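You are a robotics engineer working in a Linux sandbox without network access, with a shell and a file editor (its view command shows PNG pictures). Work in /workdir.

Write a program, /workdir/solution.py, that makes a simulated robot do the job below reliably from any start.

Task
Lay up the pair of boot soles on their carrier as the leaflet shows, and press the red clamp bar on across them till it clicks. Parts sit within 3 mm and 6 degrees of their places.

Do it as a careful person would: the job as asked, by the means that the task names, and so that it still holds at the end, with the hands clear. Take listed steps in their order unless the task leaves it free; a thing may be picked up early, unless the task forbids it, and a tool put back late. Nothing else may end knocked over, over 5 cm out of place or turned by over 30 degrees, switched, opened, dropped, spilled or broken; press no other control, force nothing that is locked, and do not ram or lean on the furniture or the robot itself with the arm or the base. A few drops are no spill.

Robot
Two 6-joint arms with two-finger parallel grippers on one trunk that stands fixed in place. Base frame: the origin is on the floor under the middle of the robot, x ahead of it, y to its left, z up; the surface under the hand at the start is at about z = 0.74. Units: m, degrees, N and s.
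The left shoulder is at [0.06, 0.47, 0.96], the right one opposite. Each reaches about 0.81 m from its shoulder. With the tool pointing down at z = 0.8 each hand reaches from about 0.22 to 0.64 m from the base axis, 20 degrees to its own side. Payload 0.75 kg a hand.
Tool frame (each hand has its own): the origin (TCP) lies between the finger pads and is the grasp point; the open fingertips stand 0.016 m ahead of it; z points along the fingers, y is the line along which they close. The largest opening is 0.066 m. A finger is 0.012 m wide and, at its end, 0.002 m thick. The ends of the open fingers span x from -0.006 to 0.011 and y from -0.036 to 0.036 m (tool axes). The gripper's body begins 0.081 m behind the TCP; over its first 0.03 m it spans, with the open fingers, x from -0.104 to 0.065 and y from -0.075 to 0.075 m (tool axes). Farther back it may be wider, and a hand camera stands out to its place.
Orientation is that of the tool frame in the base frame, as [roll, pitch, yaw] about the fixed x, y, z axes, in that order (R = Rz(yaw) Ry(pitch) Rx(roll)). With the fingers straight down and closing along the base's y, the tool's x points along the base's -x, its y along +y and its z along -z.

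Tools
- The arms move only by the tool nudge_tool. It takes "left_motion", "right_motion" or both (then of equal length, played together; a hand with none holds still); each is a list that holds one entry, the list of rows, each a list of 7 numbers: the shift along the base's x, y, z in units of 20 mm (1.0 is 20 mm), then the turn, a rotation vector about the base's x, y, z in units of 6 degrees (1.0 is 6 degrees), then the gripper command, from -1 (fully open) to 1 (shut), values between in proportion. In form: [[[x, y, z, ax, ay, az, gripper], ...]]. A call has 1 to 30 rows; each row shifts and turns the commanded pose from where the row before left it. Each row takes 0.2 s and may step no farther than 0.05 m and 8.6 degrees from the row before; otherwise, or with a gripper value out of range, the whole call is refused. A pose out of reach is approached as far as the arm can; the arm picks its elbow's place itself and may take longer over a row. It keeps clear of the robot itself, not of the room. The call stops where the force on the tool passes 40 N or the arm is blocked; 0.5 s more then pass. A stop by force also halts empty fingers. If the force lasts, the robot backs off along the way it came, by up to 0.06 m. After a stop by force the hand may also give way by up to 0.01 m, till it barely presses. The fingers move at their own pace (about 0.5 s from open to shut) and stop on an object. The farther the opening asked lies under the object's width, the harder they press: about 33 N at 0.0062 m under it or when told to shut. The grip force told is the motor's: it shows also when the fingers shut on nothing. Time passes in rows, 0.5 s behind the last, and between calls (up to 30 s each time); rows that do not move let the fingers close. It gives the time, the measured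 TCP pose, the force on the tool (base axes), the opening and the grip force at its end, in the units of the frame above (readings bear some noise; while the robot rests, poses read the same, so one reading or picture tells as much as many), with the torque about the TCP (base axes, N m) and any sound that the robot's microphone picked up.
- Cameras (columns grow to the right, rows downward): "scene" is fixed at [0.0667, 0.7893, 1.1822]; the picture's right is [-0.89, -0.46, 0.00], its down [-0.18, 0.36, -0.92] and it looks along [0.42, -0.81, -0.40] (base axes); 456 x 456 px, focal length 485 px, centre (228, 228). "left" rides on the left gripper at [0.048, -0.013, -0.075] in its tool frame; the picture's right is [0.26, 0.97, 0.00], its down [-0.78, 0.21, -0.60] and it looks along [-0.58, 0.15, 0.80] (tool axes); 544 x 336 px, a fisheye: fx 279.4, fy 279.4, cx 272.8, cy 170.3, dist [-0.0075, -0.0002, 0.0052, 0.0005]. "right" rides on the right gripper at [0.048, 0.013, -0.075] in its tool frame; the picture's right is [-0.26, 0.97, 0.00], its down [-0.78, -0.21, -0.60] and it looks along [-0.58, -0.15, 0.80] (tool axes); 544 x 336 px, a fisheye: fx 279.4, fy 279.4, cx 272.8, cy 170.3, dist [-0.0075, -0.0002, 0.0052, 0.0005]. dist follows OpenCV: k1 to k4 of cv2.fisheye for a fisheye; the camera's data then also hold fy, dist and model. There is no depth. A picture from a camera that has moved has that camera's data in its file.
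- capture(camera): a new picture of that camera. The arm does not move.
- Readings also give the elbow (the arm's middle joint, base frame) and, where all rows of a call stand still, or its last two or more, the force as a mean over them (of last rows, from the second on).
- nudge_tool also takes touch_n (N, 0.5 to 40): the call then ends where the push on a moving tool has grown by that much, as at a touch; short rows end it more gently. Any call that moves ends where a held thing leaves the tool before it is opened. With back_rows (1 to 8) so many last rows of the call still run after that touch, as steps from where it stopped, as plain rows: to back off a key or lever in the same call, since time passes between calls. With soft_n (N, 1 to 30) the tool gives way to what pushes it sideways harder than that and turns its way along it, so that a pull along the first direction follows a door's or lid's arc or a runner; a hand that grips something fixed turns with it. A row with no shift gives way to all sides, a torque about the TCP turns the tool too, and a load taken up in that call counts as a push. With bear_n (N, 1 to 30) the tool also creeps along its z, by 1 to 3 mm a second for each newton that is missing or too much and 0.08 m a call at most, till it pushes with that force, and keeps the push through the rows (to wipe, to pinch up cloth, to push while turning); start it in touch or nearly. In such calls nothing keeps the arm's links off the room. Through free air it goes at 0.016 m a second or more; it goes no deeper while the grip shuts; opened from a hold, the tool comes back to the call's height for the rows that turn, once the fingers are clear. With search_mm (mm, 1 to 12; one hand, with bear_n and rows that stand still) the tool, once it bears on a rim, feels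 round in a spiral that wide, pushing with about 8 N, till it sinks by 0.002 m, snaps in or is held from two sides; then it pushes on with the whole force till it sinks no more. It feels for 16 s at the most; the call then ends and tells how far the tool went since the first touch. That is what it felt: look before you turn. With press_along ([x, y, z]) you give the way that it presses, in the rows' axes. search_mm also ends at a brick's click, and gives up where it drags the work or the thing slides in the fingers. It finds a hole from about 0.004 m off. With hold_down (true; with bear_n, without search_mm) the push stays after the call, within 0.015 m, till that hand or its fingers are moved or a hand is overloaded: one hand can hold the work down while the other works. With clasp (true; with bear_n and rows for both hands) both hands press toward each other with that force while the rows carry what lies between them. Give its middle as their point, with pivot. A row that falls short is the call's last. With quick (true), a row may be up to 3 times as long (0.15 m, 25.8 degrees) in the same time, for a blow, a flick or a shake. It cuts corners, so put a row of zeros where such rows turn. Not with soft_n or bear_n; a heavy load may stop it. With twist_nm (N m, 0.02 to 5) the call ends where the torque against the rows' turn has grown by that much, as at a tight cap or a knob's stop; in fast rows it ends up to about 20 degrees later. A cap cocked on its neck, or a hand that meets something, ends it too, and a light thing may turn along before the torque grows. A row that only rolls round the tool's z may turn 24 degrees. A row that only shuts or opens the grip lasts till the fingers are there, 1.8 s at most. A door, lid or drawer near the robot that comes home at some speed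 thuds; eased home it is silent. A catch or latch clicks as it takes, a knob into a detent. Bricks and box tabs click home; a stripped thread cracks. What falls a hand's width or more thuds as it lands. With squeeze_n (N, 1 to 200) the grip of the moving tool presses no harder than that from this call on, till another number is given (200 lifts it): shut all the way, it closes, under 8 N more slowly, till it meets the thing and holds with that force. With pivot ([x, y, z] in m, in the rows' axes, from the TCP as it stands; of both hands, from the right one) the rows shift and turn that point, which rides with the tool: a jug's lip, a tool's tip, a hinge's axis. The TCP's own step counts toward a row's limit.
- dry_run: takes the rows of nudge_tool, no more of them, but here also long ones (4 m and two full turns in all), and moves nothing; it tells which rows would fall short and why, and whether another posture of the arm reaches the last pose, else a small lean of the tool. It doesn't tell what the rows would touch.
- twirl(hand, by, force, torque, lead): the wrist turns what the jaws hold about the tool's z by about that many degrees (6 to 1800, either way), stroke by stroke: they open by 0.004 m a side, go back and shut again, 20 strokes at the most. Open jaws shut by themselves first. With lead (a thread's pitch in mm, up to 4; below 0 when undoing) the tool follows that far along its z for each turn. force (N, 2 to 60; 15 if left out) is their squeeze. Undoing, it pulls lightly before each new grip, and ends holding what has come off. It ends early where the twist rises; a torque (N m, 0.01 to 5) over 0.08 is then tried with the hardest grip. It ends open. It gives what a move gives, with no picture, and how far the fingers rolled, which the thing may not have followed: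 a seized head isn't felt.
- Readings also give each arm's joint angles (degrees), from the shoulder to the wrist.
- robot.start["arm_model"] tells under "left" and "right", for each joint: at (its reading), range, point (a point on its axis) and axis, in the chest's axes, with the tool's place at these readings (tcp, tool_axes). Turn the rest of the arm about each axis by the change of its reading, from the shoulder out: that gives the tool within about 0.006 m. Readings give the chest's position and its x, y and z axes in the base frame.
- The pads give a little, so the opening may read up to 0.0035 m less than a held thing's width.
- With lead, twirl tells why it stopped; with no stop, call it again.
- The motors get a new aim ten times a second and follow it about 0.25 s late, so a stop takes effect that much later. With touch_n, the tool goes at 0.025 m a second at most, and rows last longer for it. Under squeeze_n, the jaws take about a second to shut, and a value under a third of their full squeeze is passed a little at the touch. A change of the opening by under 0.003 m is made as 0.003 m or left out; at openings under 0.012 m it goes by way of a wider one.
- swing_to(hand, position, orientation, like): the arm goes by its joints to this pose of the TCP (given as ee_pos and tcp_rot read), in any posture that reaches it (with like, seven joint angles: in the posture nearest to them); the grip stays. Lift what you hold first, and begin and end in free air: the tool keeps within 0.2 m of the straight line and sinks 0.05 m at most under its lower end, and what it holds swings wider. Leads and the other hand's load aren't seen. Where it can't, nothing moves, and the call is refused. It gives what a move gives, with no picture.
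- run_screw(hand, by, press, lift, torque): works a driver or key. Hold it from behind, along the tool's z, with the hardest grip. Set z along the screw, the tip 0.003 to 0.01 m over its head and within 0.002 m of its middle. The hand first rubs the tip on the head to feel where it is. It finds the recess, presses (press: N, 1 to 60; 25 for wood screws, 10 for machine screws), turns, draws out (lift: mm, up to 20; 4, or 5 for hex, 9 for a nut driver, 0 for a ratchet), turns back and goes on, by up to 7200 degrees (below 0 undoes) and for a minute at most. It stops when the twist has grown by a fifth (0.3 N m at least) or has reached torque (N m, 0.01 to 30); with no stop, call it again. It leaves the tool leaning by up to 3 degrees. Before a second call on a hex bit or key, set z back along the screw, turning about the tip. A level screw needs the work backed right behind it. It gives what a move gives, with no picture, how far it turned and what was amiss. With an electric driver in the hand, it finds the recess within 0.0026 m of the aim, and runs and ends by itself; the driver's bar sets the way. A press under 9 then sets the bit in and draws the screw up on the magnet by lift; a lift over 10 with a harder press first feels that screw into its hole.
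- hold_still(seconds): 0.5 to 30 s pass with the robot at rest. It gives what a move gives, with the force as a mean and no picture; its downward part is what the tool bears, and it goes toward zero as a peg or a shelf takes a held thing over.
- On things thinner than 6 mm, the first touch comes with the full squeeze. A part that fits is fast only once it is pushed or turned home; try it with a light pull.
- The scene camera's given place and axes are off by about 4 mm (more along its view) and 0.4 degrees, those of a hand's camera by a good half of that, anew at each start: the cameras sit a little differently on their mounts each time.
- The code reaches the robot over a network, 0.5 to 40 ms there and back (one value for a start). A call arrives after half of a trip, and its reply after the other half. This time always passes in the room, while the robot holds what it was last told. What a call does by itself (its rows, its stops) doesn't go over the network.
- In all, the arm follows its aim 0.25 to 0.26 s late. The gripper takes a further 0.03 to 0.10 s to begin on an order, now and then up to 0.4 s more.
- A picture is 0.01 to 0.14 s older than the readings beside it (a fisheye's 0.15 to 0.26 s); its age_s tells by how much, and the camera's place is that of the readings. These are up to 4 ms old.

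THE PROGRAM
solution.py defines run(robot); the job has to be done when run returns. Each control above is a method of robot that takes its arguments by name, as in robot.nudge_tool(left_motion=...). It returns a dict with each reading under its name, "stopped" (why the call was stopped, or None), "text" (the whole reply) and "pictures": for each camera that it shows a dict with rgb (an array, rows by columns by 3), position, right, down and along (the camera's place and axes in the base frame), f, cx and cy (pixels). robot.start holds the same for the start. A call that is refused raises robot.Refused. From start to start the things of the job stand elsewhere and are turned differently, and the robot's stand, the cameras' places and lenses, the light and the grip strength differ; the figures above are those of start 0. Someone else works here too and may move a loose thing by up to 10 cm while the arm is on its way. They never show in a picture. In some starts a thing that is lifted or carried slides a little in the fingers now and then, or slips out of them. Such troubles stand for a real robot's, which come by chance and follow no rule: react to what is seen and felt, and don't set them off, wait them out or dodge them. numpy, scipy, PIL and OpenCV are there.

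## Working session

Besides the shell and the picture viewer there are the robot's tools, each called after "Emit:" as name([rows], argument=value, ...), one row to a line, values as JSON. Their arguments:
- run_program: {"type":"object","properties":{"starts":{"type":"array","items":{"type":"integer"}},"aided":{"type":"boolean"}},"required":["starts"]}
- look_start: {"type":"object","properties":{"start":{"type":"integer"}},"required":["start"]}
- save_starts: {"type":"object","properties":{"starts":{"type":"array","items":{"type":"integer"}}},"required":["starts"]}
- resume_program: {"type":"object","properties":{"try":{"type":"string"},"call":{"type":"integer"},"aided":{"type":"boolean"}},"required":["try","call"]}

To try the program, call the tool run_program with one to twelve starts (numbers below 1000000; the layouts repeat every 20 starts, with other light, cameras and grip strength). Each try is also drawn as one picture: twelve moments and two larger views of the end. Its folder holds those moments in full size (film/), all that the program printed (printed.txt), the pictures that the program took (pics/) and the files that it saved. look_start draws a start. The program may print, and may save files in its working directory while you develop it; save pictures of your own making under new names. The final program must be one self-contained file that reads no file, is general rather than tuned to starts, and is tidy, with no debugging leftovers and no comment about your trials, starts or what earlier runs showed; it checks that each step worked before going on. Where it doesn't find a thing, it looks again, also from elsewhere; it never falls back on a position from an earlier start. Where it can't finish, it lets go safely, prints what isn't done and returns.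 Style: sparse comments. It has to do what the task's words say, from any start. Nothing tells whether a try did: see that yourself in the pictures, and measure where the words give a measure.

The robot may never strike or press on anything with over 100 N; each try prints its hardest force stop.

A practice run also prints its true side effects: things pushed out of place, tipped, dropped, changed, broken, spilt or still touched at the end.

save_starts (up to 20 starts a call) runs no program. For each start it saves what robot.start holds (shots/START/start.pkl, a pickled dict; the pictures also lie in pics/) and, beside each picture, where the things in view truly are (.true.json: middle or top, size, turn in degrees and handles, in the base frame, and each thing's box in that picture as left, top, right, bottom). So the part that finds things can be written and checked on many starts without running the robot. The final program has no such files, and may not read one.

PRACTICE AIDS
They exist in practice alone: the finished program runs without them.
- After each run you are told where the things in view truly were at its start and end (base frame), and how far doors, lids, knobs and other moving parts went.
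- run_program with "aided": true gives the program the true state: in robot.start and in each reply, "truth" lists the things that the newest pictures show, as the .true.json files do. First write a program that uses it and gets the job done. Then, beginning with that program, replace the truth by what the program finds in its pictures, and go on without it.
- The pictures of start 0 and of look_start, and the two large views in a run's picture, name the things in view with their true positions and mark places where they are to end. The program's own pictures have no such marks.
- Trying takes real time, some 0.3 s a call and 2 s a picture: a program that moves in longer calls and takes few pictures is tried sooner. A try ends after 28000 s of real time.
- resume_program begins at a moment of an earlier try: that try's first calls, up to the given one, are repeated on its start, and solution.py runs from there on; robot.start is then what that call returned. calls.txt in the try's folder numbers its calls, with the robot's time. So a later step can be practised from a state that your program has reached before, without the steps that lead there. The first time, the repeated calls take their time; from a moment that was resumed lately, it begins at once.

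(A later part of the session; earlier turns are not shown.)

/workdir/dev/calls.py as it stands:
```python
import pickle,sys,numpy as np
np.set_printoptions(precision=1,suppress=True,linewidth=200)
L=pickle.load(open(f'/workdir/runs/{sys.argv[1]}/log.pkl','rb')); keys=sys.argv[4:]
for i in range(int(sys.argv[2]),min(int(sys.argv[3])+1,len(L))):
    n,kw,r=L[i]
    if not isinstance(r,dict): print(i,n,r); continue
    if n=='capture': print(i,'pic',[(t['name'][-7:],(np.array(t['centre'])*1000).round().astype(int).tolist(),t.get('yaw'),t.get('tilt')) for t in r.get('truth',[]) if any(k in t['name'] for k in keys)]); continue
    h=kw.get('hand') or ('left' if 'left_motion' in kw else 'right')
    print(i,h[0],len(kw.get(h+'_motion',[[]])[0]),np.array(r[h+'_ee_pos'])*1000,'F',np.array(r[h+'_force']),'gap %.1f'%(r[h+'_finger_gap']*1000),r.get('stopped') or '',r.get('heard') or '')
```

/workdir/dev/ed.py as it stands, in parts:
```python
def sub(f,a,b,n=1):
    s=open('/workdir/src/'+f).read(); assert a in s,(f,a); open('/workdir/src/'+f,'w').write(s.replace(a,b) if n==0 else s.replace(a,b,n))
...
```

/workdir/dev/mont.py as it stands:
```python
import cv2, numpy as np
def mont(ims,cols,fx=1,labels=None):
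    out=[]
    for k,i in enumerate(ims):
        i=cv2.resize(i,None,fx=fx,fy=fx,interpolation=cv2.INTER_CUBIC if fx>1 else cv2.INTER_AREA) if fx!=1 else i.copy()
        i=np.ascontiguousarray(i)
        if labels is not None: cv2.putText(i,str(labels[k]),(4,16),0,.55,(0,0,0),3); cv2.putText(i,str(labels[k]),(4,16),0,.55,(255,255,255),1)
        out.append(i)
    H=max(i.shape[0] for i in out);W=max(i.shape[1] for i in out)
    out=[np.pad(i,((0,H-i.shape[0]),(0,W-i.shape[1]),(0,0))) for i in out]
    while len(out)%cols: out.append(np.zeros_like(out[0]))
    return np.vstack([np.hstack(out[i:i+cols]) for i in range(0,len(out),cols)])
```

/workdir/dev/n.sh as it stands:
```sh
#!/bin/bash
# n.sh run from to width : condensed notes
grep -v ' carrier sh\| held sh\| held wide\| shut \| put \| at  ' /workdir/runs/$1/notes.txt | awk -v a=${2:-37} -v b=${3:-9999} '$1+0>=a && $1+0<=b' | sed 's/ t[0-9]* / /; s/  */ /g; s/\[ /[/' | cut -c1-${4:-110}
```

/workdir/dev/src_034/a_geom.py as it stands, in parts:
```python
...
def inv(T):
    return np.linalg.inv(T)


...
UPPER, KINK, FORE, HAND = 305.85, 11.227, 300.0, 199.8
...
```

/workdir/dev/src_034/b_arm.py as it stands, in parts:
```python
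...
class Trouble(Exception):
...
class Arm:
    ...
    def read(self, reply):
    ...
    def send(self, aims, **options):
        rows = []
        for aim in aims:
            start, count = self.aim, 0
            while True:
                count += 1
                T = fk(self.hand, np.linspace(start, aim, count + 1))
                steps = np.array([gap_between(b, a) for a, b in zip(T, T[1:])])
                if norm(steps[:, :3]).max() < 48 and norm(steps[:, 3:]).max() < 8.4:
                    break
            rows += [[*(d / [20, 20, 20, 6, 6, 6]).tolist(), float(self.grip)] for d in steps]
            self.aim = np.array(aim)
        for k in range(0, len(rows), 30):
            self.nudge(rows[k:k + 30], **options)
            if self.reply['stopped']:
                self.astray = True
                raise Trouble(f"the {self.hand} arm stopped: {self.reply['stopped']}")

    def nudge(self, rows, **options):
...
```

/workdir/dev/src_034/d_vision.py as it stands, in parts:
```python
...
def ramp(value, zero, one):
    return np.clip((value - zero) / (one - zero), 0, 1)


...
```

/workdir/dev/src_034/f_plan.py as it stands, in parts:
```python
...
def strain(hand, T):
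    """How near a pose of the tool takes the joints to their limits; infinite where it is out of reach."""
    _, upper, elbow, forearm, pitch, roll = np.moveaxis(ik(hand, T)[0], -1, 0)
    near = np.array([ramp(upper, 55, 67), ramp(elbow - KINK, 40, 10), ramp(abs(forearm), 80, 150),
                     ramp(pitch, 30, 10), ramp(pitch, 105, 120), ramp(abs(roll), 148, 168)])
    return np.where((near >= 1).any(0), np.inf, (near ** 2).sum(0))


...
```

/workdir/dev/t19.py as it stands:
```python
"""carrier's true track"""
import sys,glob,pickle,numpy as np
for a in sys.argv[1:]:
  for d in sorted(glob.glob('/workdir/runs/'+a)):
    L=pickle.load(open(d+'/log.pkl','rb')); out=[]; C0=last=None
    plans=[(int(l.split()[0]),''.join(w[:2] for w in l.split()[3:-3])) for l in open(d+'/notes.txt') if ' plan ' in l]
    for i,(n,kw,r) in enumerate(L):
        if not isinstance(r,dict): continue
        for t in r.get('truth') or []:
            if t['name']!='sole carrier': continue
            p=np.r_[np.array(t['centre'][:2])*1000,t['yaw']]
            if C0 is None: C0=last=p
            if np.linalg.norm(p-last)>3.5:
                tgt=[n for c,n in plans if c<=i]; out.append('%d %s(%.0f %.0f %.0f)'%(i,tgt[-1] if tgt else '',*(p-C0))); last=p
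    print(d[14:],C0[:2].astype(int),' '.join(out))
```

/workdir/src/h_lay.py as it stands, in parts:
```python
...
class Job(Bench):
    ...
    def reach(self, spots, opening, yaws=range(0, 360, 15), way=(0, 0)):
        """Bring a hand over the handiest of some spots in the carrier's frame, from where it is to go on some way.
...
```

```bash
cd /workdir && python3 dev/t19.py '036*'; dev/n.sh 036_start288 470 495 130; dev/n.sh 036_start292 262 300 130; python3 dev/calls.py 036_start292 263 296 counter | cut -c1-170
```

```text
036_start280 [488   0] 
036_start281 [538 -50] 42 (-26 -5 0)
036_start282 [488   0] 234 lefopa(0 -4 -1) 562 clba(-3 -1 -1)
036_start283 [488 100] 
036_start285 [488  50] 
036_start287 [438   0] 
036_start288 [538   0] 42 (-36 -7 -2) 486 riin(-21 -2 -2) 521 clba(-25 -6 -2)
036_start289 [488   0] 
036_start290 [488  50] 
036_start291 [488   0] 
036_start292 [488   0] 
036_start293 [538   0] 41 (-26 -6 -1)
470 right heel counter sh0.92 n114 [-0.18 -0.18 -0.44 0.04 0.26 -0.12 0.92 0.27]
470 inspect [-0.18 -0.18 -0.44 0.04 0.26 -0.12 0.92]
470 right insole sh0.92 n246 [-0.14 0.42 3.81 -0.12 0.23 -0.1 0.92 0.26]
470 inspect [-0.14 0.42 3.81 -0.12 0.23 -0.1 0.92]
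479 left heel counter sh0.92 n115 [-0.15 -0.43 -0.13 0.1 0.25 -0.07 0.92 0.26]
479 inspect [-0.15 -0.43 -0.13 0.1 0.25 -0.07 0.92]
479 reach right 1.1916318997576063 60 -20
485 post [15.6 3.77] 17.5
492 plan clamp bar right 2.8 25
262 right forefoot pad sh0.81 n192 [-0.55 -0.12 0.64 0.85 -0.78 0.62 0.81 1.16]
262 inspect [-0.55 -0.12 0.64 0.85 -0.78 0.62 0.81]
262 plan left heel counter left 0.5 10
265 left heel counter sh0.89 n151 [0.14 1.04 -2.52 0.28 -0.38 -0.27 0.89 19.96]
272 TROUBLE the fingers missed the left heel counter
274 plan left heel counter left 0.5 10
276 left heel counter sh0.90 n184 [0.47 -0.88 0.81 -0.13 -0.23 0.26 0.9 20.19]
283 TROUBLE the fingers missed the left heel counter
285 plan left heel counter left 0.6 10
287 left heel counter sh0.86 n180 [1.08 3. 0.97 -0.09 -1.79 -0.33 0.86 21.98]
296 dry [1.13 -1.74 3.79 0.8 ]
298 dry [1.31 -2.07 3.32 0.3 ]
300 dry [0.38 -1.57 0.31 -0.22]
263 r 28 [ 352.3 -426.8 1001. ] F [0.6 0.4 0.3] gap 65.5  
264 l 25 [259.6 212.  832.6] F [0.6 1.1 0.1] gap 65.5  
265 pic [('counter', [316, 229, 774], -57.0, 20), ('counter', [368, -205, 775], -90.0, 0)]
266 l 2 [259.6 212.  832.7] F [ 0.5 -0.3  0. ] gap 17.6  
267 l 13 [266.5 213.  806.8] F [-1.4  0.1  1.9] gap 17.6  
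268 l 2 [267.4 211.5 807.1] F [-0.8 -0.4  0.9] gap 0.0  
269 l 1 [260.1 214.4 816.5] F [-0.2  0.1 -2. ] gap 0.0  
270 l 2 [259.8 213.5 818. ] F [ 0.5 -2.  -2. ] gap 18.0  
271 l 11 [254.  215.  880.1] F [ 0.   0.2 -0.7] gap 18.0  
272 l 2 [254.3 214.7 880.3] F [-0.2  0.8 -0.8] gap 65.9  
273 l 26 [464.5 109.2 966.2] F [-1.4  2.8 -1.2] gap 65.9  
274 pic [('counter', [316, 229, 774], -57.0, 20), ('counter', [368, -205, 775], -90.0, 0)]
275 l 27 [282.8 187.2 853.9] F [ 0.7 -1.2 -0.5] gap 65.9  
276 pic [('counter', [316, 229, 774], -57.0, 20), ('counter', [368, -205, 775], -90.0, 0)]
277 l 2 [283.  187.5 853.8] F [ 0.4 -1.2  0.1] gap 17.6  
278 l 14 [296.7 188.3 808.7] F [-0.3 -0.9 -0.3] gap 17.6  
279 l 2 [297.3 187.7 809.5] F [-0.2 -1.2  0. ] gap 0.0  
280 l 1 [293.3 190.3 817. ] F [ 0.8 -2.2 -1.3] gap 0.0  
281 l 2 [293.3 190.3 817.9] F [ 2.  -1.9 -3. ] gap 18.0  
282 l 11 [289.5 194.5 875. ] F [ 0.8  0.3 -0.8] gap 18.0  
283 l 2 [289.7 194.4 875.2] F [-0.9  1.6 -0.4] gap 65.9  
284 l 24 [381.8 -18.1 968. ] F [-0.2  1.1 -0.3] gap 65.9  
285 pic [('counter', [317, 232, 775], -57.0, 22), ('counter', [368, -205, 775], -90.0, 0)]
286 l 25 [308.6 190.4 852.8] F [ 1.9 -1.9 -0.4] gap 65.9  
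287 pic [('counter', [317, 232, 775], -57.0, 22), ('counter', [368, -205, 775], -90.0, 0)]
288 l 2 [308.5 190.5 852.6] F [ 1.3 -2.   0.7] gap 18.4  
289 l 14 [320.2 194.4 806.2] F [-1.   0.9 -1.4] gap 18.4  
290 l 2 [321.6 194.7 806.7] F [-0.4  0.3  1.6] gap 1.1  
291 l 8 [318.6 197.6 840.4] F [-1.1  1.   0. ] gap 0.7  
292 pic [('counter', [312, 236, 806], -53.0, 20), ('counter', [368, -205, 775], -90.0, 0)]
293 l 30 [367.1  37.2 844.1] F [ 0.2 -0.6  1. ] gap 0.7  
294 l 2 [366.7  37.9 844.1] F [-1.   0.6 -1.5] gap 0.7  
295 pic [('counter', [371, 80, 819], -89.0, 1), ('counter', [368, -205, 775], -90.0, 0)]
296 l 9 [367.2  33.7 836.9] F [ 0.5 -1.  -0.6] gap 0.7  
```

```bash
cd /workdir && grep -h ' shut \| at  ' runs/036_start292/notes.txt | cut -c1-100 | sed -n '13,30p'; python3 - <<'E'
import glob,re,numpy as np
R=[]
for d in sorted(glob.glob('/workdir/runs/03*/notes.txt')):
    k=None; L=open(d).read().split('\n')
    for i,l in enumerate(L):
        if ' plan ' in l: k=l.split()[-4]
        if ' shut ' in l and k in('counter','guard'):
            v=[float(x) for x in l.split('shut')[1].split()]; R.append((v[0],v[1],k,d[14:26],l.split()[0]))
R.sort(); print(len(R)); 
for r in R[:16]: print(r)
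E
python3 dev/replay.py 036_start292 265:counter 276:counter 287:counter
```

```text
219 t512 at  [ 0.09 -1.05  0.3  -0.18 -0.01 -0.15]
220 t513 shut  42.8 29.1
236 t545 at  [-0.81 -0.78 -0.17 -0.03  0.3  -0.14]
237 t547 shut  45.699999999999996 29.3
267 t613 at  [-8.17 -1.79 19.77  0.29 -0.02  0.23]
268 t614 shut  0.0 23.9
278 t637 at  [-7.08  1.83 12.92  0.03  0.76  0.18]
279 t638 shut  0.0 24.5
289 t660 at  [-6.17  2.74  8.37 -0.34  0.88 -0.02]
290 t661 shut  1.1 31.0
317 t716 at  [ 1.53  0.11  0.71  0.03  0.04 -0.28]
318 t717 shut  1.1 30.9
340 t766 at  [-7.28  7.68 -0.14  0.34 -0.51  1.04]
341 t767 shut  1.8 31.0
426 t927 at  [-3.41  6.25 -4.49  0.26 -0.09  0.82]
427 t928 shut  2.2 31.2
453 t984 at  [-0.29  1.05 -1.02 -0.09  0.07  0.06]
454 t985 shut  2.5 31.0
304
(0.0, 23.9, 'counter', '036_start292', '268')
(0.0, 24.5, 'counter', '036_start292', '279')
(0.8, 33.0, 'counter', '030_start148', '449')
(0.9, 32.9, 'counter', '033_start255', '297')
(0.9, 33.2, 'counter', '034_start269', '221')
(1.0, 28.8, 'counter', '035_start264', '285')
(1.0, 29.1, 'counter', '031_start237', '416')
(1.0, 32.9, 'counter', '036_start289', '238')
(1.0, 33.1, 'counter', '030_start177', '313')
(1.1, 30.0, 'counter', '031_start159', '390')
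(1.1, 30.9, 'counter', '036_start292', '318')
(1.1, 31.0, 'counter', '031_start156', '269')
(1.1, 31.0, 'counter', '036_start292', '290')
(1.1, 32.4, 'counter', '030_start143', '346')
(1.1, 32.7, 'counter', '036_start282', '269')
(1.1, 33.1, 'counter', '034_start269', '199')
```

View /workdir/v/a.png

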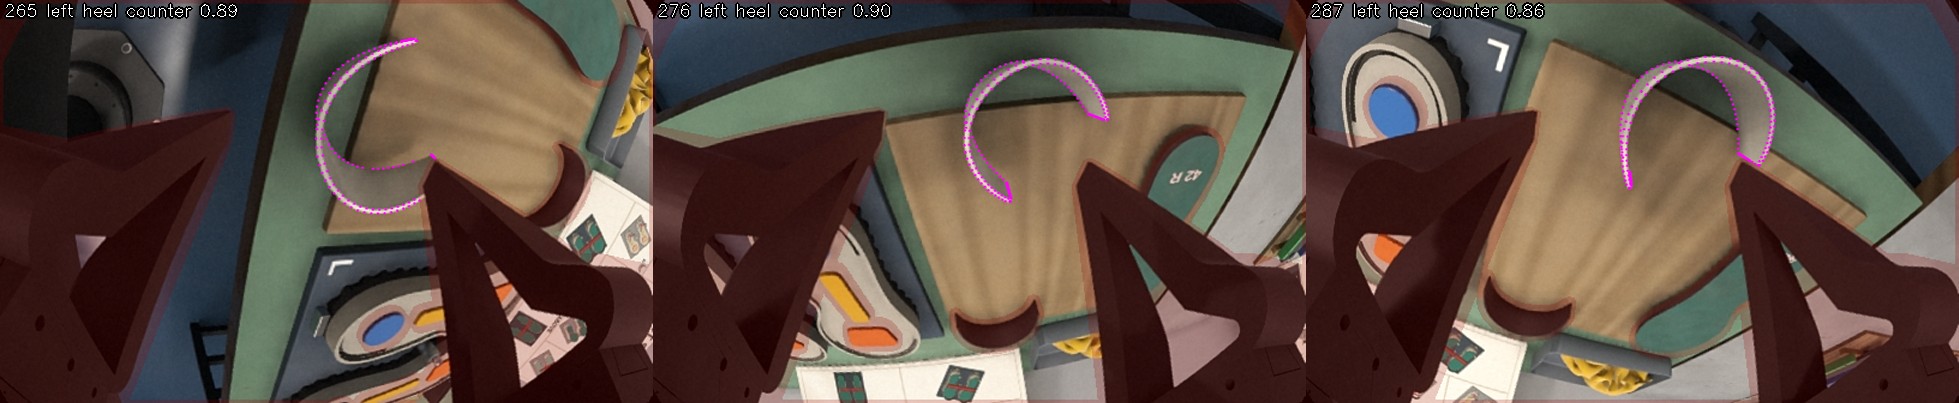

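```bash
cd /workdir && cat > dev/t36.py <<'E'
import pickle,sys,numpy as np
from scipy.spatial.transform import Rotation as Ro
np.set_printoptions(precision=1,suppress=True,linewidth=200)
L=pickle.load(open(f'/workdir/runs/{sys.argv[1]}/log.pkl','rb')); h=sys.argv[2]; a,b=int(sys.argv[3]),int(sys.argv[4])
p=None
for i,(n,kw,r) in enumerate(L):
    if not isinstance(r,dict): continue
    if n=='swing_to' and kw['hand']==h: p=np.array(kw['position'])*1000; R=Ro.from_euler('xyz',kw['orientation'],degrees=True)
    elif n=='nudge_tool' and h+'_motion' in kw and p is not None:
        for row in kw[h+'_motion'][0]: p=p+np.array(row[:3])*20; R=Ro.from_rotvec(np.array(row[3:6])*6,degrees=True)*R
    elif not r.get('stopped'): continue
    if a<=i<=b:
        m=np.array(r[h+'_ee_pos'])*1000; M=Ro.from_euler('xyz',r[h+'_tcp_rot'],degrees=True)
        print(i,n[:5],m,'meas-cmd',m-p,(M*R.inv()).as_rotvec(degrees=True),np.array(r[h+'_joint angles']),(r.get('stopped') or '')[:150], r['text'][:200].replace('\n',' ') if 'short' in r.get('text','') else '')
E
python3 dev/t36.py 036_start292 left 150 300 | cut -c1-260
```

```text
158 nudge [534.6 216.5 835.6] meas-cmd [-4.9  4.9 -7. ] [0.4 0.8 0.4] [  32.4   32.4    0.    90.9  -20.1   35.9 -130.3]  
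159 nudge [537.  191.  814.7] meas-cmd [ -6.2   4.6 -16.2] [ 1.2  1.6 -0.1] [  34.4   36.3    0.    88.9  -21.4   32.3 -143.9]  
161 nudge [537.1 190.7 815. ] meas-cmd [ -6.1   4.3 -15.9] [ 1.   1.5 -0.2] [  34.4   36.3    0.    88.9  -21.3   32.3 -143.9]  
162 nudge [537.  190.4 769.3] meas-cmd [ -7.    5.3 -16.7] [1.2 1.6 0.1] [  34.3   41.6    0.    89.4  -25.1   26.5 -139.2]  
163 nudge [536.9 189.3 769.7] meas-cmd [ -7.1   4.2 -16.3] [ 1.1  1.6 -0.1] [  34.3   41.6    0.    89.4  -24.7   26.4 -139.7]  
164 nudge [538.  190.1 795. ] meas-cmd [ -5.4   4.8 -15.7] [1.1 1.3 0.2] [  34.3   38.6    0.    89.4  -23.2   29.2 -141.4]  
166 nudge [558.7  55.8 805.1] meas-cmd [ -6.9   5.4 -23.9] [ 1.7  1.7 -0.3] [  43.3   55.2    0.    54.4  -16.2   46.1 -148.3]  
168 nudge [561.   57.4 801.5] meas-cmd [ -5.4   6.5 -22.5] [1.8 1.6 0.1] [  43.2   55.7    0.    54.2  -17.2   45.9 -147.1]  
169 nudge [561.7  56.8 812.2] meas-cmd [ -4.1   4.1 -19.8] [ 1.3  1.2 -0.1] [  43.2   54.8    0.    54.   -17.    46.6 -147.5]  
170 nudge [560.1  55.1 803. ] meas-cmd [ -6.8   5.3 -21.4] [1.6 1.7 0.1] [  43.4   55.8    0.    53.7  -16.9   46.3 -147.2]  
171 nudge [559.7  54.2 810.8] meas-cmd [ -5.2   3.9 -21.2] [ 1.2  1.5 -0.1] [  43.4   55.     0.    53.8  -16.5   46.7 -147.6]  
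172 nudge [560.6  57.4 799. ] meas-cmd [ -7.4   7.1 -25.2] [1.9 1.9 0.1] [  43.2   56.     0.    54.   -16.8   45.9 -147.6]  
173 nudge [560.2  56.9 813.9] meas-cmd [ -5.3   4.2 -18. ] [ 1.3  1.2 -0.4] [  43.2   54.4    0.    54.4  -16.6   46.7 -148.2]  
174 nudge [562.1  55.8 804.8] meas-cmd [ -6.6   6.5 -20.7] [1.5 1.6 0.2] [  43.2   55.8    0.    53.3  -16.8   46.5 -147.5]  
175 nudge [561.8  54.  796.7] meas-cmd [ -7.    5.  -19.3] [ 1.4  1.5 -0.2] [  43.3   56.7    0.    53.3  -16.8   45.5 -147.5]  
177 nudge [562.2  52.9 812.8] meas-cmd [ -4.5   3.6 -17.5] [ 1.1  1.1 -0.1] [  43.3   55.1    0.    53.4  -16.6   46.4 -147.9]  
179 nudge [561.3  55.1 799. ] meas-cmd [ -6.5   5.8 -25. ] [ 1.5  1.7 -0.1] [  43.2   56.3    0.    53.4  -16.4   45.9 -148. ]  
180 nudge [560.8  55.  811.8] meas-cmd [ -5.3   4.6 -19.8] [1.3 1.1 0.1] [  43.3   54.9    0.    53.8  -16.5   46.6 -147.9]  
181 nudge [561.2  55.8 802.6] meas-cmd [ -6.4   6.  -22.5] [ 1.5  1.6 -0. ] [  43.2   55.9    0.    53.6  -16.5   46.2 -147.7]  
182 nudge [561.8  55.7 793.3] meas-cmd [ -5.9   6.2 -22.9] [ 1.6  1.6 -0.1] [  43.2   56.9    0.    53.4  -16.7   45.4 -147.6]  
184 nudge [561.8  55.4 793. ] meas-cmd [ -5.1   4.9 -22. ] [1.4 1.4 0. ] [  43.2   56.9    0.    53.5  -16.9   45.2 -147.4]  
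185 nudge [561.   53.5 796.3] meas-cmd [ -5.9   3.  -18.7] [ 1.4  1.1 -0.1] [  43.4   56.6    0.    53.5  -17.1   45.3 -147.3]  
186 nudge [560.2  54.8 840.7] meas-cmd [ -5.3   4.8 -22.6] [ 1.7  1.6 -0.1] [  43.4   52.6    0.    52.5  -16.1   50.4 -149. ]  
187 nudge [560.4  54.7 841.1] meas-cmd [ -5.1   4.7 -22.2] [ 1.6  1.6 -0.1] [  43.4   52.6    0.    52.4  -16.1   50.4 -149. ]  
189 nudge [527.9 101.6 864.4] meas-cmd [ -5.1   4.1 -19.9] [ 1.5  1.8 -0.1] [ 39.1  48.1   0.   52.6  -3.   68.4 -42. ]  
191 nudge [ 370.2  418.4 1001.9] meas-cmd [-1.2  0.9 -4.8] [ 0.2  1.  -0.1] [ 11.5  -8.    0.  110.4  -3.4  76.5   9. ]  
200 nudge [ 369.2  418.8 1001.4] meas-cmd [-2.2  1.3 -5.3] [0.1 1.1 0. ] [ 11.5  -8.2   0.  110.6  -3.3  76.5   9. ] stopped in row 11 (right hand): the held thing left the tool; the commanded pose is now the measured one 
264 nudge [259.6 212.  832.6] meas-cmd [-3.2  4.1 -6.7] [ 1.2  0.7 -0.2] [ 68.5  11.5   0.  129.1 -39.8  45.4   7.1]  
266 nudge [259.6 212.  832.7] meas-cmd [-3.2  4.1 -6.6] [ 1.2  0.7 -0.2] [ 68.4  11.4   0.  129.1 -39.7  45.4   7. ]  
267 nudge [266.5 213.  806.8] meas-cmd [-10.7   4.8  13.9] [1.5 0.3 0.3] [ 67.5  16.2   0.  129.3 -43.9  41.7  11.3]  clock: 613.1 left_ee_pos: [0.2665, 0.213, 0.8068] left_tcp_rot: [154.0, -9.3, 90.8] left_force: [-1.4, 0.1, 1.9] left_wrist_torque: [0.04, -0.
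268 nudge [267.4 211.5 807.1] meas-cmd [-9.8  3.3 14.2] [1.  0.2 0.1] [ 67.3  16.3   0.  129.3 -44.2  41.2  11.5]  
269 nudge [260.1 214.4 816.5] meas-cmd [-10.9   8.7   3.7] [2.5 1.  0.1] [ 68.4  14.5   0.  129.2 -41.5  44.1   9.2]  
270 nudge [259.8 213.5 818. ] meas-cmd [-11.2   7.8   5.2] [2.3 1.  0.1] [ 68.5  14.2   0.  129.2 -41.5  44.2   9.2]  
271 nudge [254.  215.  880.1] meas-cmd [-10.6   5.7   9.9] [1.8 0.8 0.3] [ 69.8   4.8   0.  126.5 -34.8  55.4   0.6]  
272 nudge [254.3 214.7 880.3] meas-cmd [-10.3   5.4  10.1] [1.8 0.8 0.2] [ 69.8   4.8   0.  126.4 -34.9  55.3   0.7]  
273 nudge [464.5 109.2 966.2] meas-cmd [-10.4   4.1  -1.5] [ 2.3  1.5 -0. ] [ 42.8  31.4   0.   62.9  -3.2  75.5 -66.3]  
275 nudge [282.8 187.2 853.9] meas-cmd [-10.    4.5   9.8] [ 1.   1.4 -0. ] [ 60.5  12.6   0.  117.6 -20.6  50.8  50.6]  
277 nudge [283.  187.5 853.8] meas-cmd [-9.8  4.8  9.7] [ 1.   1.3 -0. ] [ 60.5  12.6   0.  117.6 -20.8  50.8  50.8]  
278 nudge [296.7 188.3 808.7] meas-cmd [-11.7   6.1   8.7] [ 1.3  1.3 -0. ] [ 58.4  19.7   0.  117.9 -23.2  43.4  52.6]  
279 nudge [297.3 187.7 809.5] meas-cmd [-11.1   5.5   9.5] [1.  1.4 0. ] [ 58.3  19.5   0.  118.  -23.   43.3  52.5]  
280 nudge [293.3 190.3 817. ] meas-cmd [-10.    5.8   3.9] [1.5 1.6 0.2] [ 58.4  18.2   0.  118.  -21.5  45.2  51.4]  
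281 nudge [293.3 190.3 817.9] meas-cmd [-10.    5.8   4.8] [1.4 1.7 0.2] [ 58.4  18.    0.  118.  -21.4  45.2  51.4]  
282 nudge [289.5 194.5 875. ] meas-cmd [-11.    6.2   7.8] [1.2 1.7 0. ] [ 58.4  10.3   0.  115.7 -18.2  55.4  47.4]  
283 nudge [289.7 194.4 875.2] meas-cmd [-10.8   6.1   8. ] [1.2 1.7 0. ] [ 58.4  10.3   0.  115.7 -18.2  55.4  47.3]  
284 nudge [381.8 -18.1 968. ] meas-cmd [-10.5   5.   -3.6] [ 1.3  1.7 -0.5] [58.7 33.3  0.  61.3 -6.8 64.7 90.8]  
286 nudge [308.6 190.4 852.8] meas-cmd [-9.4  4.6  9. ] [ 0.5  1.4 -0.1] [ 54.   12.3   0.  117.5 -14.9  45.4  73.1]  
288 nudge [308.5 190.5 852.6] meas-cmd [-9.5  4.7  8.8] [ 0.5  1.4 -0.1] [ 54.   12.3   0.  117.6 -14.9  45.4  73.1]  
289 nudge [320.2 194.4 806.2] meas-cmd [-12.7   7.2   6.3] [ 0.9  1.8 -0.2] [ 52.4  18.9   0.  119.2 -18.6  36.4  75.1]  
290 nudge [321.6 194.7 806.7] meas-cmd [-11.3   7.5   6.8] [ 1.   1.5 -0.2] [ 52.4  18.9   0.  119.2 -19.3  36.4  75.6]  
291 nudge [318.6 197.6 840.4] meas-cmd [-11.9   6.8   6.3] [ 0.7  1.7 -0. ] [ 52.3  13.6   0.  118.8 -16.6  41.8  72.8]  
293 nudge [367.1  37.2 844.1] meas-cmd [-7.7  4.1 11.9] [0.5 0.9 0.3] [56.3 50.8  0.  51.4 -4.5 87.4 30.2]  
294 nudge [366.7  37.9 844.1] meas-cmd [-11.3   6.6  -1.2] [ 1.8  1.8 -0.1] [56.3 50.8  0.  51.4 -4.5 87.6 30.2]  
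296 nudge [367.2  33.7 836.9] meas-cmd [-10.9   4.6  -1. ] [ 1.5  1.9 -0. ] [56.5 51.8  0.  50.9 -4.3 86.6 30.2]  
297 nudge [366.1  35.9 842.7] meas-cmd [-11.3   5.3  -3.8] [ 1.9  2.1 -0.2] [56.5 51.2  0.  50.8 -4.4 87.7 30.8]  
298 nudge [366.7  34.  836.4] meas-cmd [-11.8   6.1  -0.4] [ 1.6  1.9 -0. ] [56.6 51.6  0.  51.2 -4.4 86.4 29.8]  
299 nudge [366.1  35.7 843.2] meas-cmd [-10.8   4.8  -2.9] [ 1.7  1.9 -0.2] [56.6 51.1  0.  51.  -4.6 87.6 30.5]  
300 nudge [367.4  33.3 833.2] meas-cmd [-11.9   6.8  -2.5] [ 1.9  2.1 -0.2] [56.5 52.5  0.  50.2 -4.5 86.9 29.2]  
```

```bash
cd /workdir && python3 - <<'E'
import pickle,glob,re,collections
L=pickle.load(open('/workdir/runs/036_start292/log.pkl','rb'))
print(L[267][2]['text']); print([k for k in L[267][2]]); print({k:v for k,v in L[267][2].items() if not k.startswith(('left_','right_','truth','text','chest'))})
for d in sorted(glob.glob('/workdir/runs/0[23]*/log.pkl')):
    if d<'/workdir/runs/022': continue
    L=pickle.load(open(d,'rb'))
    for i,l in enumerate(L):
        if len(l)==3 and isinstance(l[2],dict) and i:
            x=[s for s in l[2].get('text','').split('\n') if s and not re.match(r'(clock|left_|right_|chest|heard|truth|picture)',s) and 'held thing left' not in s and not s.startswith('done') ]
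            x=[s for s in x if 'short' in s or 'reach' in s or 'clear' in s]
            if x: print(d[14:26],i,x[0][:230])
E
```

```text
clock: 613.1
left_ee_pos: [0.2665, 0.213, 0.8068]
left_tcp_rot: [154.0, -9.3, 90.8]
left_force: [-1.4, 0.1, 1.9]
left_wrist_torque: [0.04, -0.03, 0.06]
left_finger_gap: 0.0176
left_gripper_force: 0.0
left_joint angles: [67.5, 16.2, 0.0, 129.3, -43.9, 41.7, 11.3]
left_elbow: [0.1139, 0.3401, 1.2308]
left hand out of reach, approached as far as the arm can: row 6 (row 6: the arm would meet the robot's body; short by 0.004 m and 0.0 degrees)
right_ee_pos: [0.3516, -0.4273, 1.0006]
right_tcp_rot: [-179.7, -2.6, -179.9]
right_force: [0.1, 0.3, 0.9]
right_wrist_torque: [-0.03, -0.03, 0.01]
right_finger_gap: 0.0655
right_gripper_force: 0.1
right_joint angles: [8.3, -9.1, 0.0, 111.7, 0.1, 80.0, 8.1]
right_elbow: [0.0711, -0.4681, 1.266]
left joints allow a turn about the tool's z of: [180.0, -160.0]
chest position: [-0.0, 0.0, 0.9599]
chest axes: [[1.0, 0.0, 0.0], [0.0, 1.0, 0.0], [0.0, 0.0, 1.0]]
['stopped', 'text', 'clock', 'left_ee_pos', 'left_tcp_rot', 'left_force', 'left_wrist_torque', 'left_finger_gap', 'left_gripper_force', 'left_joint angles', 'left_elbow', 'left hand out of reach, approached as far as the arm can', 'right_ee_pos', 'right_tcp_rot', 'right_force', 'right_wrist_torque', 'right_finger_gap', 'right_gripper_force', 'right_joint angles', 'right_elbow', "left joints allow a turn about the tool's z of", 'chest position', 'chest axes', 'truth', 'pictures']
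{'stopped': None, 'clock': 613.1, 'left hand out of reach, approached as far as the arm can': "row 6 (row 6: the arm would meet the robot's body; short by 0.004 m and 0.0 degrees)", "left joints allow a turn about the tool's z of": [180.0, -160.0], 'pictures': {}}
030_start146 471 right hand out of reach, approached as far as the arm can: row 5 (row 5: joint 5 at its end (1 is at the shoulder); short by 0.008 m and 0.0 degrees)
030_start148 410 left hand out of reach, approached as far as the arm can: row 5 (row 5: the arm is stretched; short by 0.016 m and 0.0 degrees)
036_start292 267 left hand out of reach, approached as far as the arm can: row 6 (row 6: the arm would meet the robot's body; short by 0.004 m and 0.0 degrees)
```

```bash
cd /workdir && cat > dev/t37.py <<'E'
import pickle,glob,numpy as np
from scipy.spatial.transform import Rotation as Ro
np.set_printoptions(precision=0,suppress=True,linewidth=200)
rows=[]
for d in sorted(glob.glob('/workdir/runs/03*/log.pkl')):
    L=pickle.load(open(d,'rb')); best=None
    for i,(n,kw,r) in enumerate(L):
        if n!='nudge_tool' or not isinstance(r,dict): continue
        h='left' if 'left_motion' in kw else 'right'
        R=Ro.from_euler('xyz',r[h+'_tcp_rot'],degrees=True).as_matrix(); p=np.array(r[h+'_ee_pos'])*1000; W=p-199.8*R[:,2]
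        if best is None or W[0]<best[0]: best=(W[0],d[14:26],i,h,W,p,R[:,0]*100,np.array(r[h+'_joint angles']))
    rows.append(best)
rows.sort(key=lambda r:r[0])
for r in rows[:16]: print(*r[1:])
E
python3 dev/t37.py
```

```text
036_start292 271 left [ 167.  179. 1056.] [254. 215. 880.] [-3. 98. 19.] [ 70.   5.   0. 126. -35.  55.   1.]
034_start269 195 left [ 224.  210. 1029.] [293. 224. 842.] [89. 30. 35.] [ 58.   8.   0. 129. -31.  40. -80.]
036_start289 214 left [ 225.  210. 1030.] [294. 224. 843.] [89. 29. 35.] [ 58.   8.   0. 128. -31.  40. -81.]
034_start265 267 right [ 232. -197. 1037.] [ 305. -188.  851.] [93.  7. 37.] [  58.    9.    0.  125.  -30.   35. -104.]
036_start285 226 right [ 232. -197. 1037.] [ 304. -188.  851.] [93.  7. 36.] [  58.    9.    0.  125.  -29.   35. -104.]
033_start256 308 left [241.  75. 969.] [341. 150. 812.] [53. 58. 62.] [ 65.  34.   0. 100. -43.  64. -44.]
031_start155 689 right [244. -96. 968.] [ 370. -100.  812.] [ 77. -10.  62.] [ 64.  32.   0. 104. -58.  42. -66.]
031_start159 615 right [ 252. -565.  981.] [ 350. -535.  810.] [ 86. -26.  44.] [-26.   5.   0. 150.  86.  21.  85.]
031_start156 238 left [ 256.  140. 1042.] [297. 171. 849.] [53. 81. 24.] [ 59.  18.   0. 111. -18.  55. -54.]
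030_start147 221 left [ 259.  200. 1041.] [291. 226. 846.] [56. 80. 20.] [ 54.  11.   0. 122. -16.  49. -61.]
034_start247 230 left [ 260.  200. 1042.] [291. 224. 846.] [56. 81. 19.] [ 54.  11.   0. 122. -15.  49. -61.]
036_start287 176 left [ 260.  201. 1040.] [292. 226. 844.] [56. 81. 19.] [ 53.  11.   0. 122. -16.  49. -61.]
033_start243 434 right [ 271. -119.  988.] [ 375. -114.  817.] [-85.  -5. -52.] [ 59.  28.   0. 106. -46.  37.  91.]
036_start290 329 right [ 274. -115.  974.] [ 376. -192.  820.] [ 58. -51.  63.] [ 59.  31.   0. 105. -47.  60. -51.]
034_start270 497 right [ 276. -120.  926.] [ 378. -195.  772.] [ 59. -49.  64.] [ 58.  37.   0. 105. -51.  55. -46.]
036_start280 275 right [ 280. -245. 1044.] [ 307. -260.  846.] [ 54. -83.  13.] [ 46.   7.   0. 126. -12.  45. -70.]
```

```bash
cd /workdir && cat > /tmp/e3.py <<'E'
exec(open('/workdir/dev/ed.py').read())
sub('f_plan.py','''    """How near a pose of the tool takes the joints to their limits; infinite where it is out of reach."""
''','''    """How near a pose of the tool takes the joints to their limits and the wrist to the chest; infinite if out of reach."""
''')
sub('f_plan.py','''    near = np.array([ramp(upper, 55, 67), ramp(elbow - KINK, 40, 10), ramp(abs(forearm), 80, 150),
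                     ramp(pitch, 30, 10), ramp(pitch, 105, 120), ramp(abs(roll), 148, 168)])
''','''    wrist = T[..., 0, 3] - HAND * T[..., 0, 2]
    near = np.array([ramp(upper, 55, 67), ramp(elbow - KINK, 40, 10), ramp(abs(forearm), 80, 150),
                     ramp(pitch, 30, 10), ramp(pitch, 105, 120), ramp(abs(roll), 148, 168), ramp(wrist, 250, 200)])
''')
sub('b_arm.py','''            if self.reply['stopped']:
                self.astray = True
                raise Trouble(f"the {self.hand} arm stopped: {self.reply['stopped']}")
''','''            if self.reply['stopped'] or 'out of reach' in self.reply['text']:
                self.astray = True
                raise Trouble(f"the {self.hand} arm stopped: {self.reply['stopped'] or 'out of reach'}")
''')
E
python3 /tmp/e3.py; ./build.sh dev; python3 dev/t12.py | tail -1; python3 dev/tplan.py 12 2 7 16 9 2>&1 | cut -c1-250
```

```text
5 fingers 0.84; 5 found carrier 0.93; 7 carrier 0.92; 9 carrier 0.88; 12 carrier 0.94; 15 carrier 0.82; 17 carrier 0.88; 22 fingers 0.89; 22 found carrier 0.97; 24 carrier 0.97; 26 carrier 0.96; 29 carrier 0.96; 32 carrier 0.91; 34 carrier 0.95; 36 left heel cushion 0.88; 36 left shank 0.77; 36 left forefoot pad 0.95; 36 left forefoot pad 0.72; 36 left heel counter 0.82; 36 left toe guard 0.87; 36 left insole 0.55; 36 left insole 0.59; 36 right insole 0.95; 36 right heel cushion 0.88; 36 right shank 0.92; 36 right shank 0.76; 36 right forefoot pad 0.92; 36 right forefoot pad 0.71; 36 right heel counter 0.81; 36 right toe guard 0.9; 36 left insole 0.95; 36 left insole 0.95; 36 clamp bar 0.96; 36 clamp bar 0.76; 36 plan None; 39 left heel cushion 0.88; [488.56   2.12] [488.56   2.12]
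[504, 504, 294, 294, 294, 294, 358, 358, 464, 464, 158, 158, 275] 519
12 [488   0] 0.2l10 0.2r10 0.2l15 0.3r10 0.9l25 0.9r25 0.5l10 0.5r10 1.3l35 5.6r25r35 7.1r15l5 6.1l15r-0 0.7r25 4s
2 [488   0] 0.2l10 0.2r10 0.2l15 0.2r10 0.9l25 1.1r25 0.5l10 0.5r10 1.3l35 2.9r35 7.1r15l5 6.1l15r-0 0.7r25 1s
7 [438   0] 0.2l10 0.2r10 0.2l15 0.2r10 0.2l15 0.2r15 0.5l10 0.5r10 0.9l25 4.8r20r25 5.5r-5l-0 4.5l-5r-0 0.3r15 5s
16 [438 -50] 0.2l10 0.2r10 0.2l15 0.9r10 0.9l25 0.2r10 0.5l10 0.5r10 5.5l25l35 0.6r20 2.5r-10 5.1l20r-0 0.5r15 5s
9 [488   0] 0.2l10 0.2r10 0.2l15 0.2r10 0.9l25 0.9r25 0.5l10 0.5r10 1.3l35 5.2r20r35 7.1r15l5 6.1l15r-0 0.7r25 4s
```

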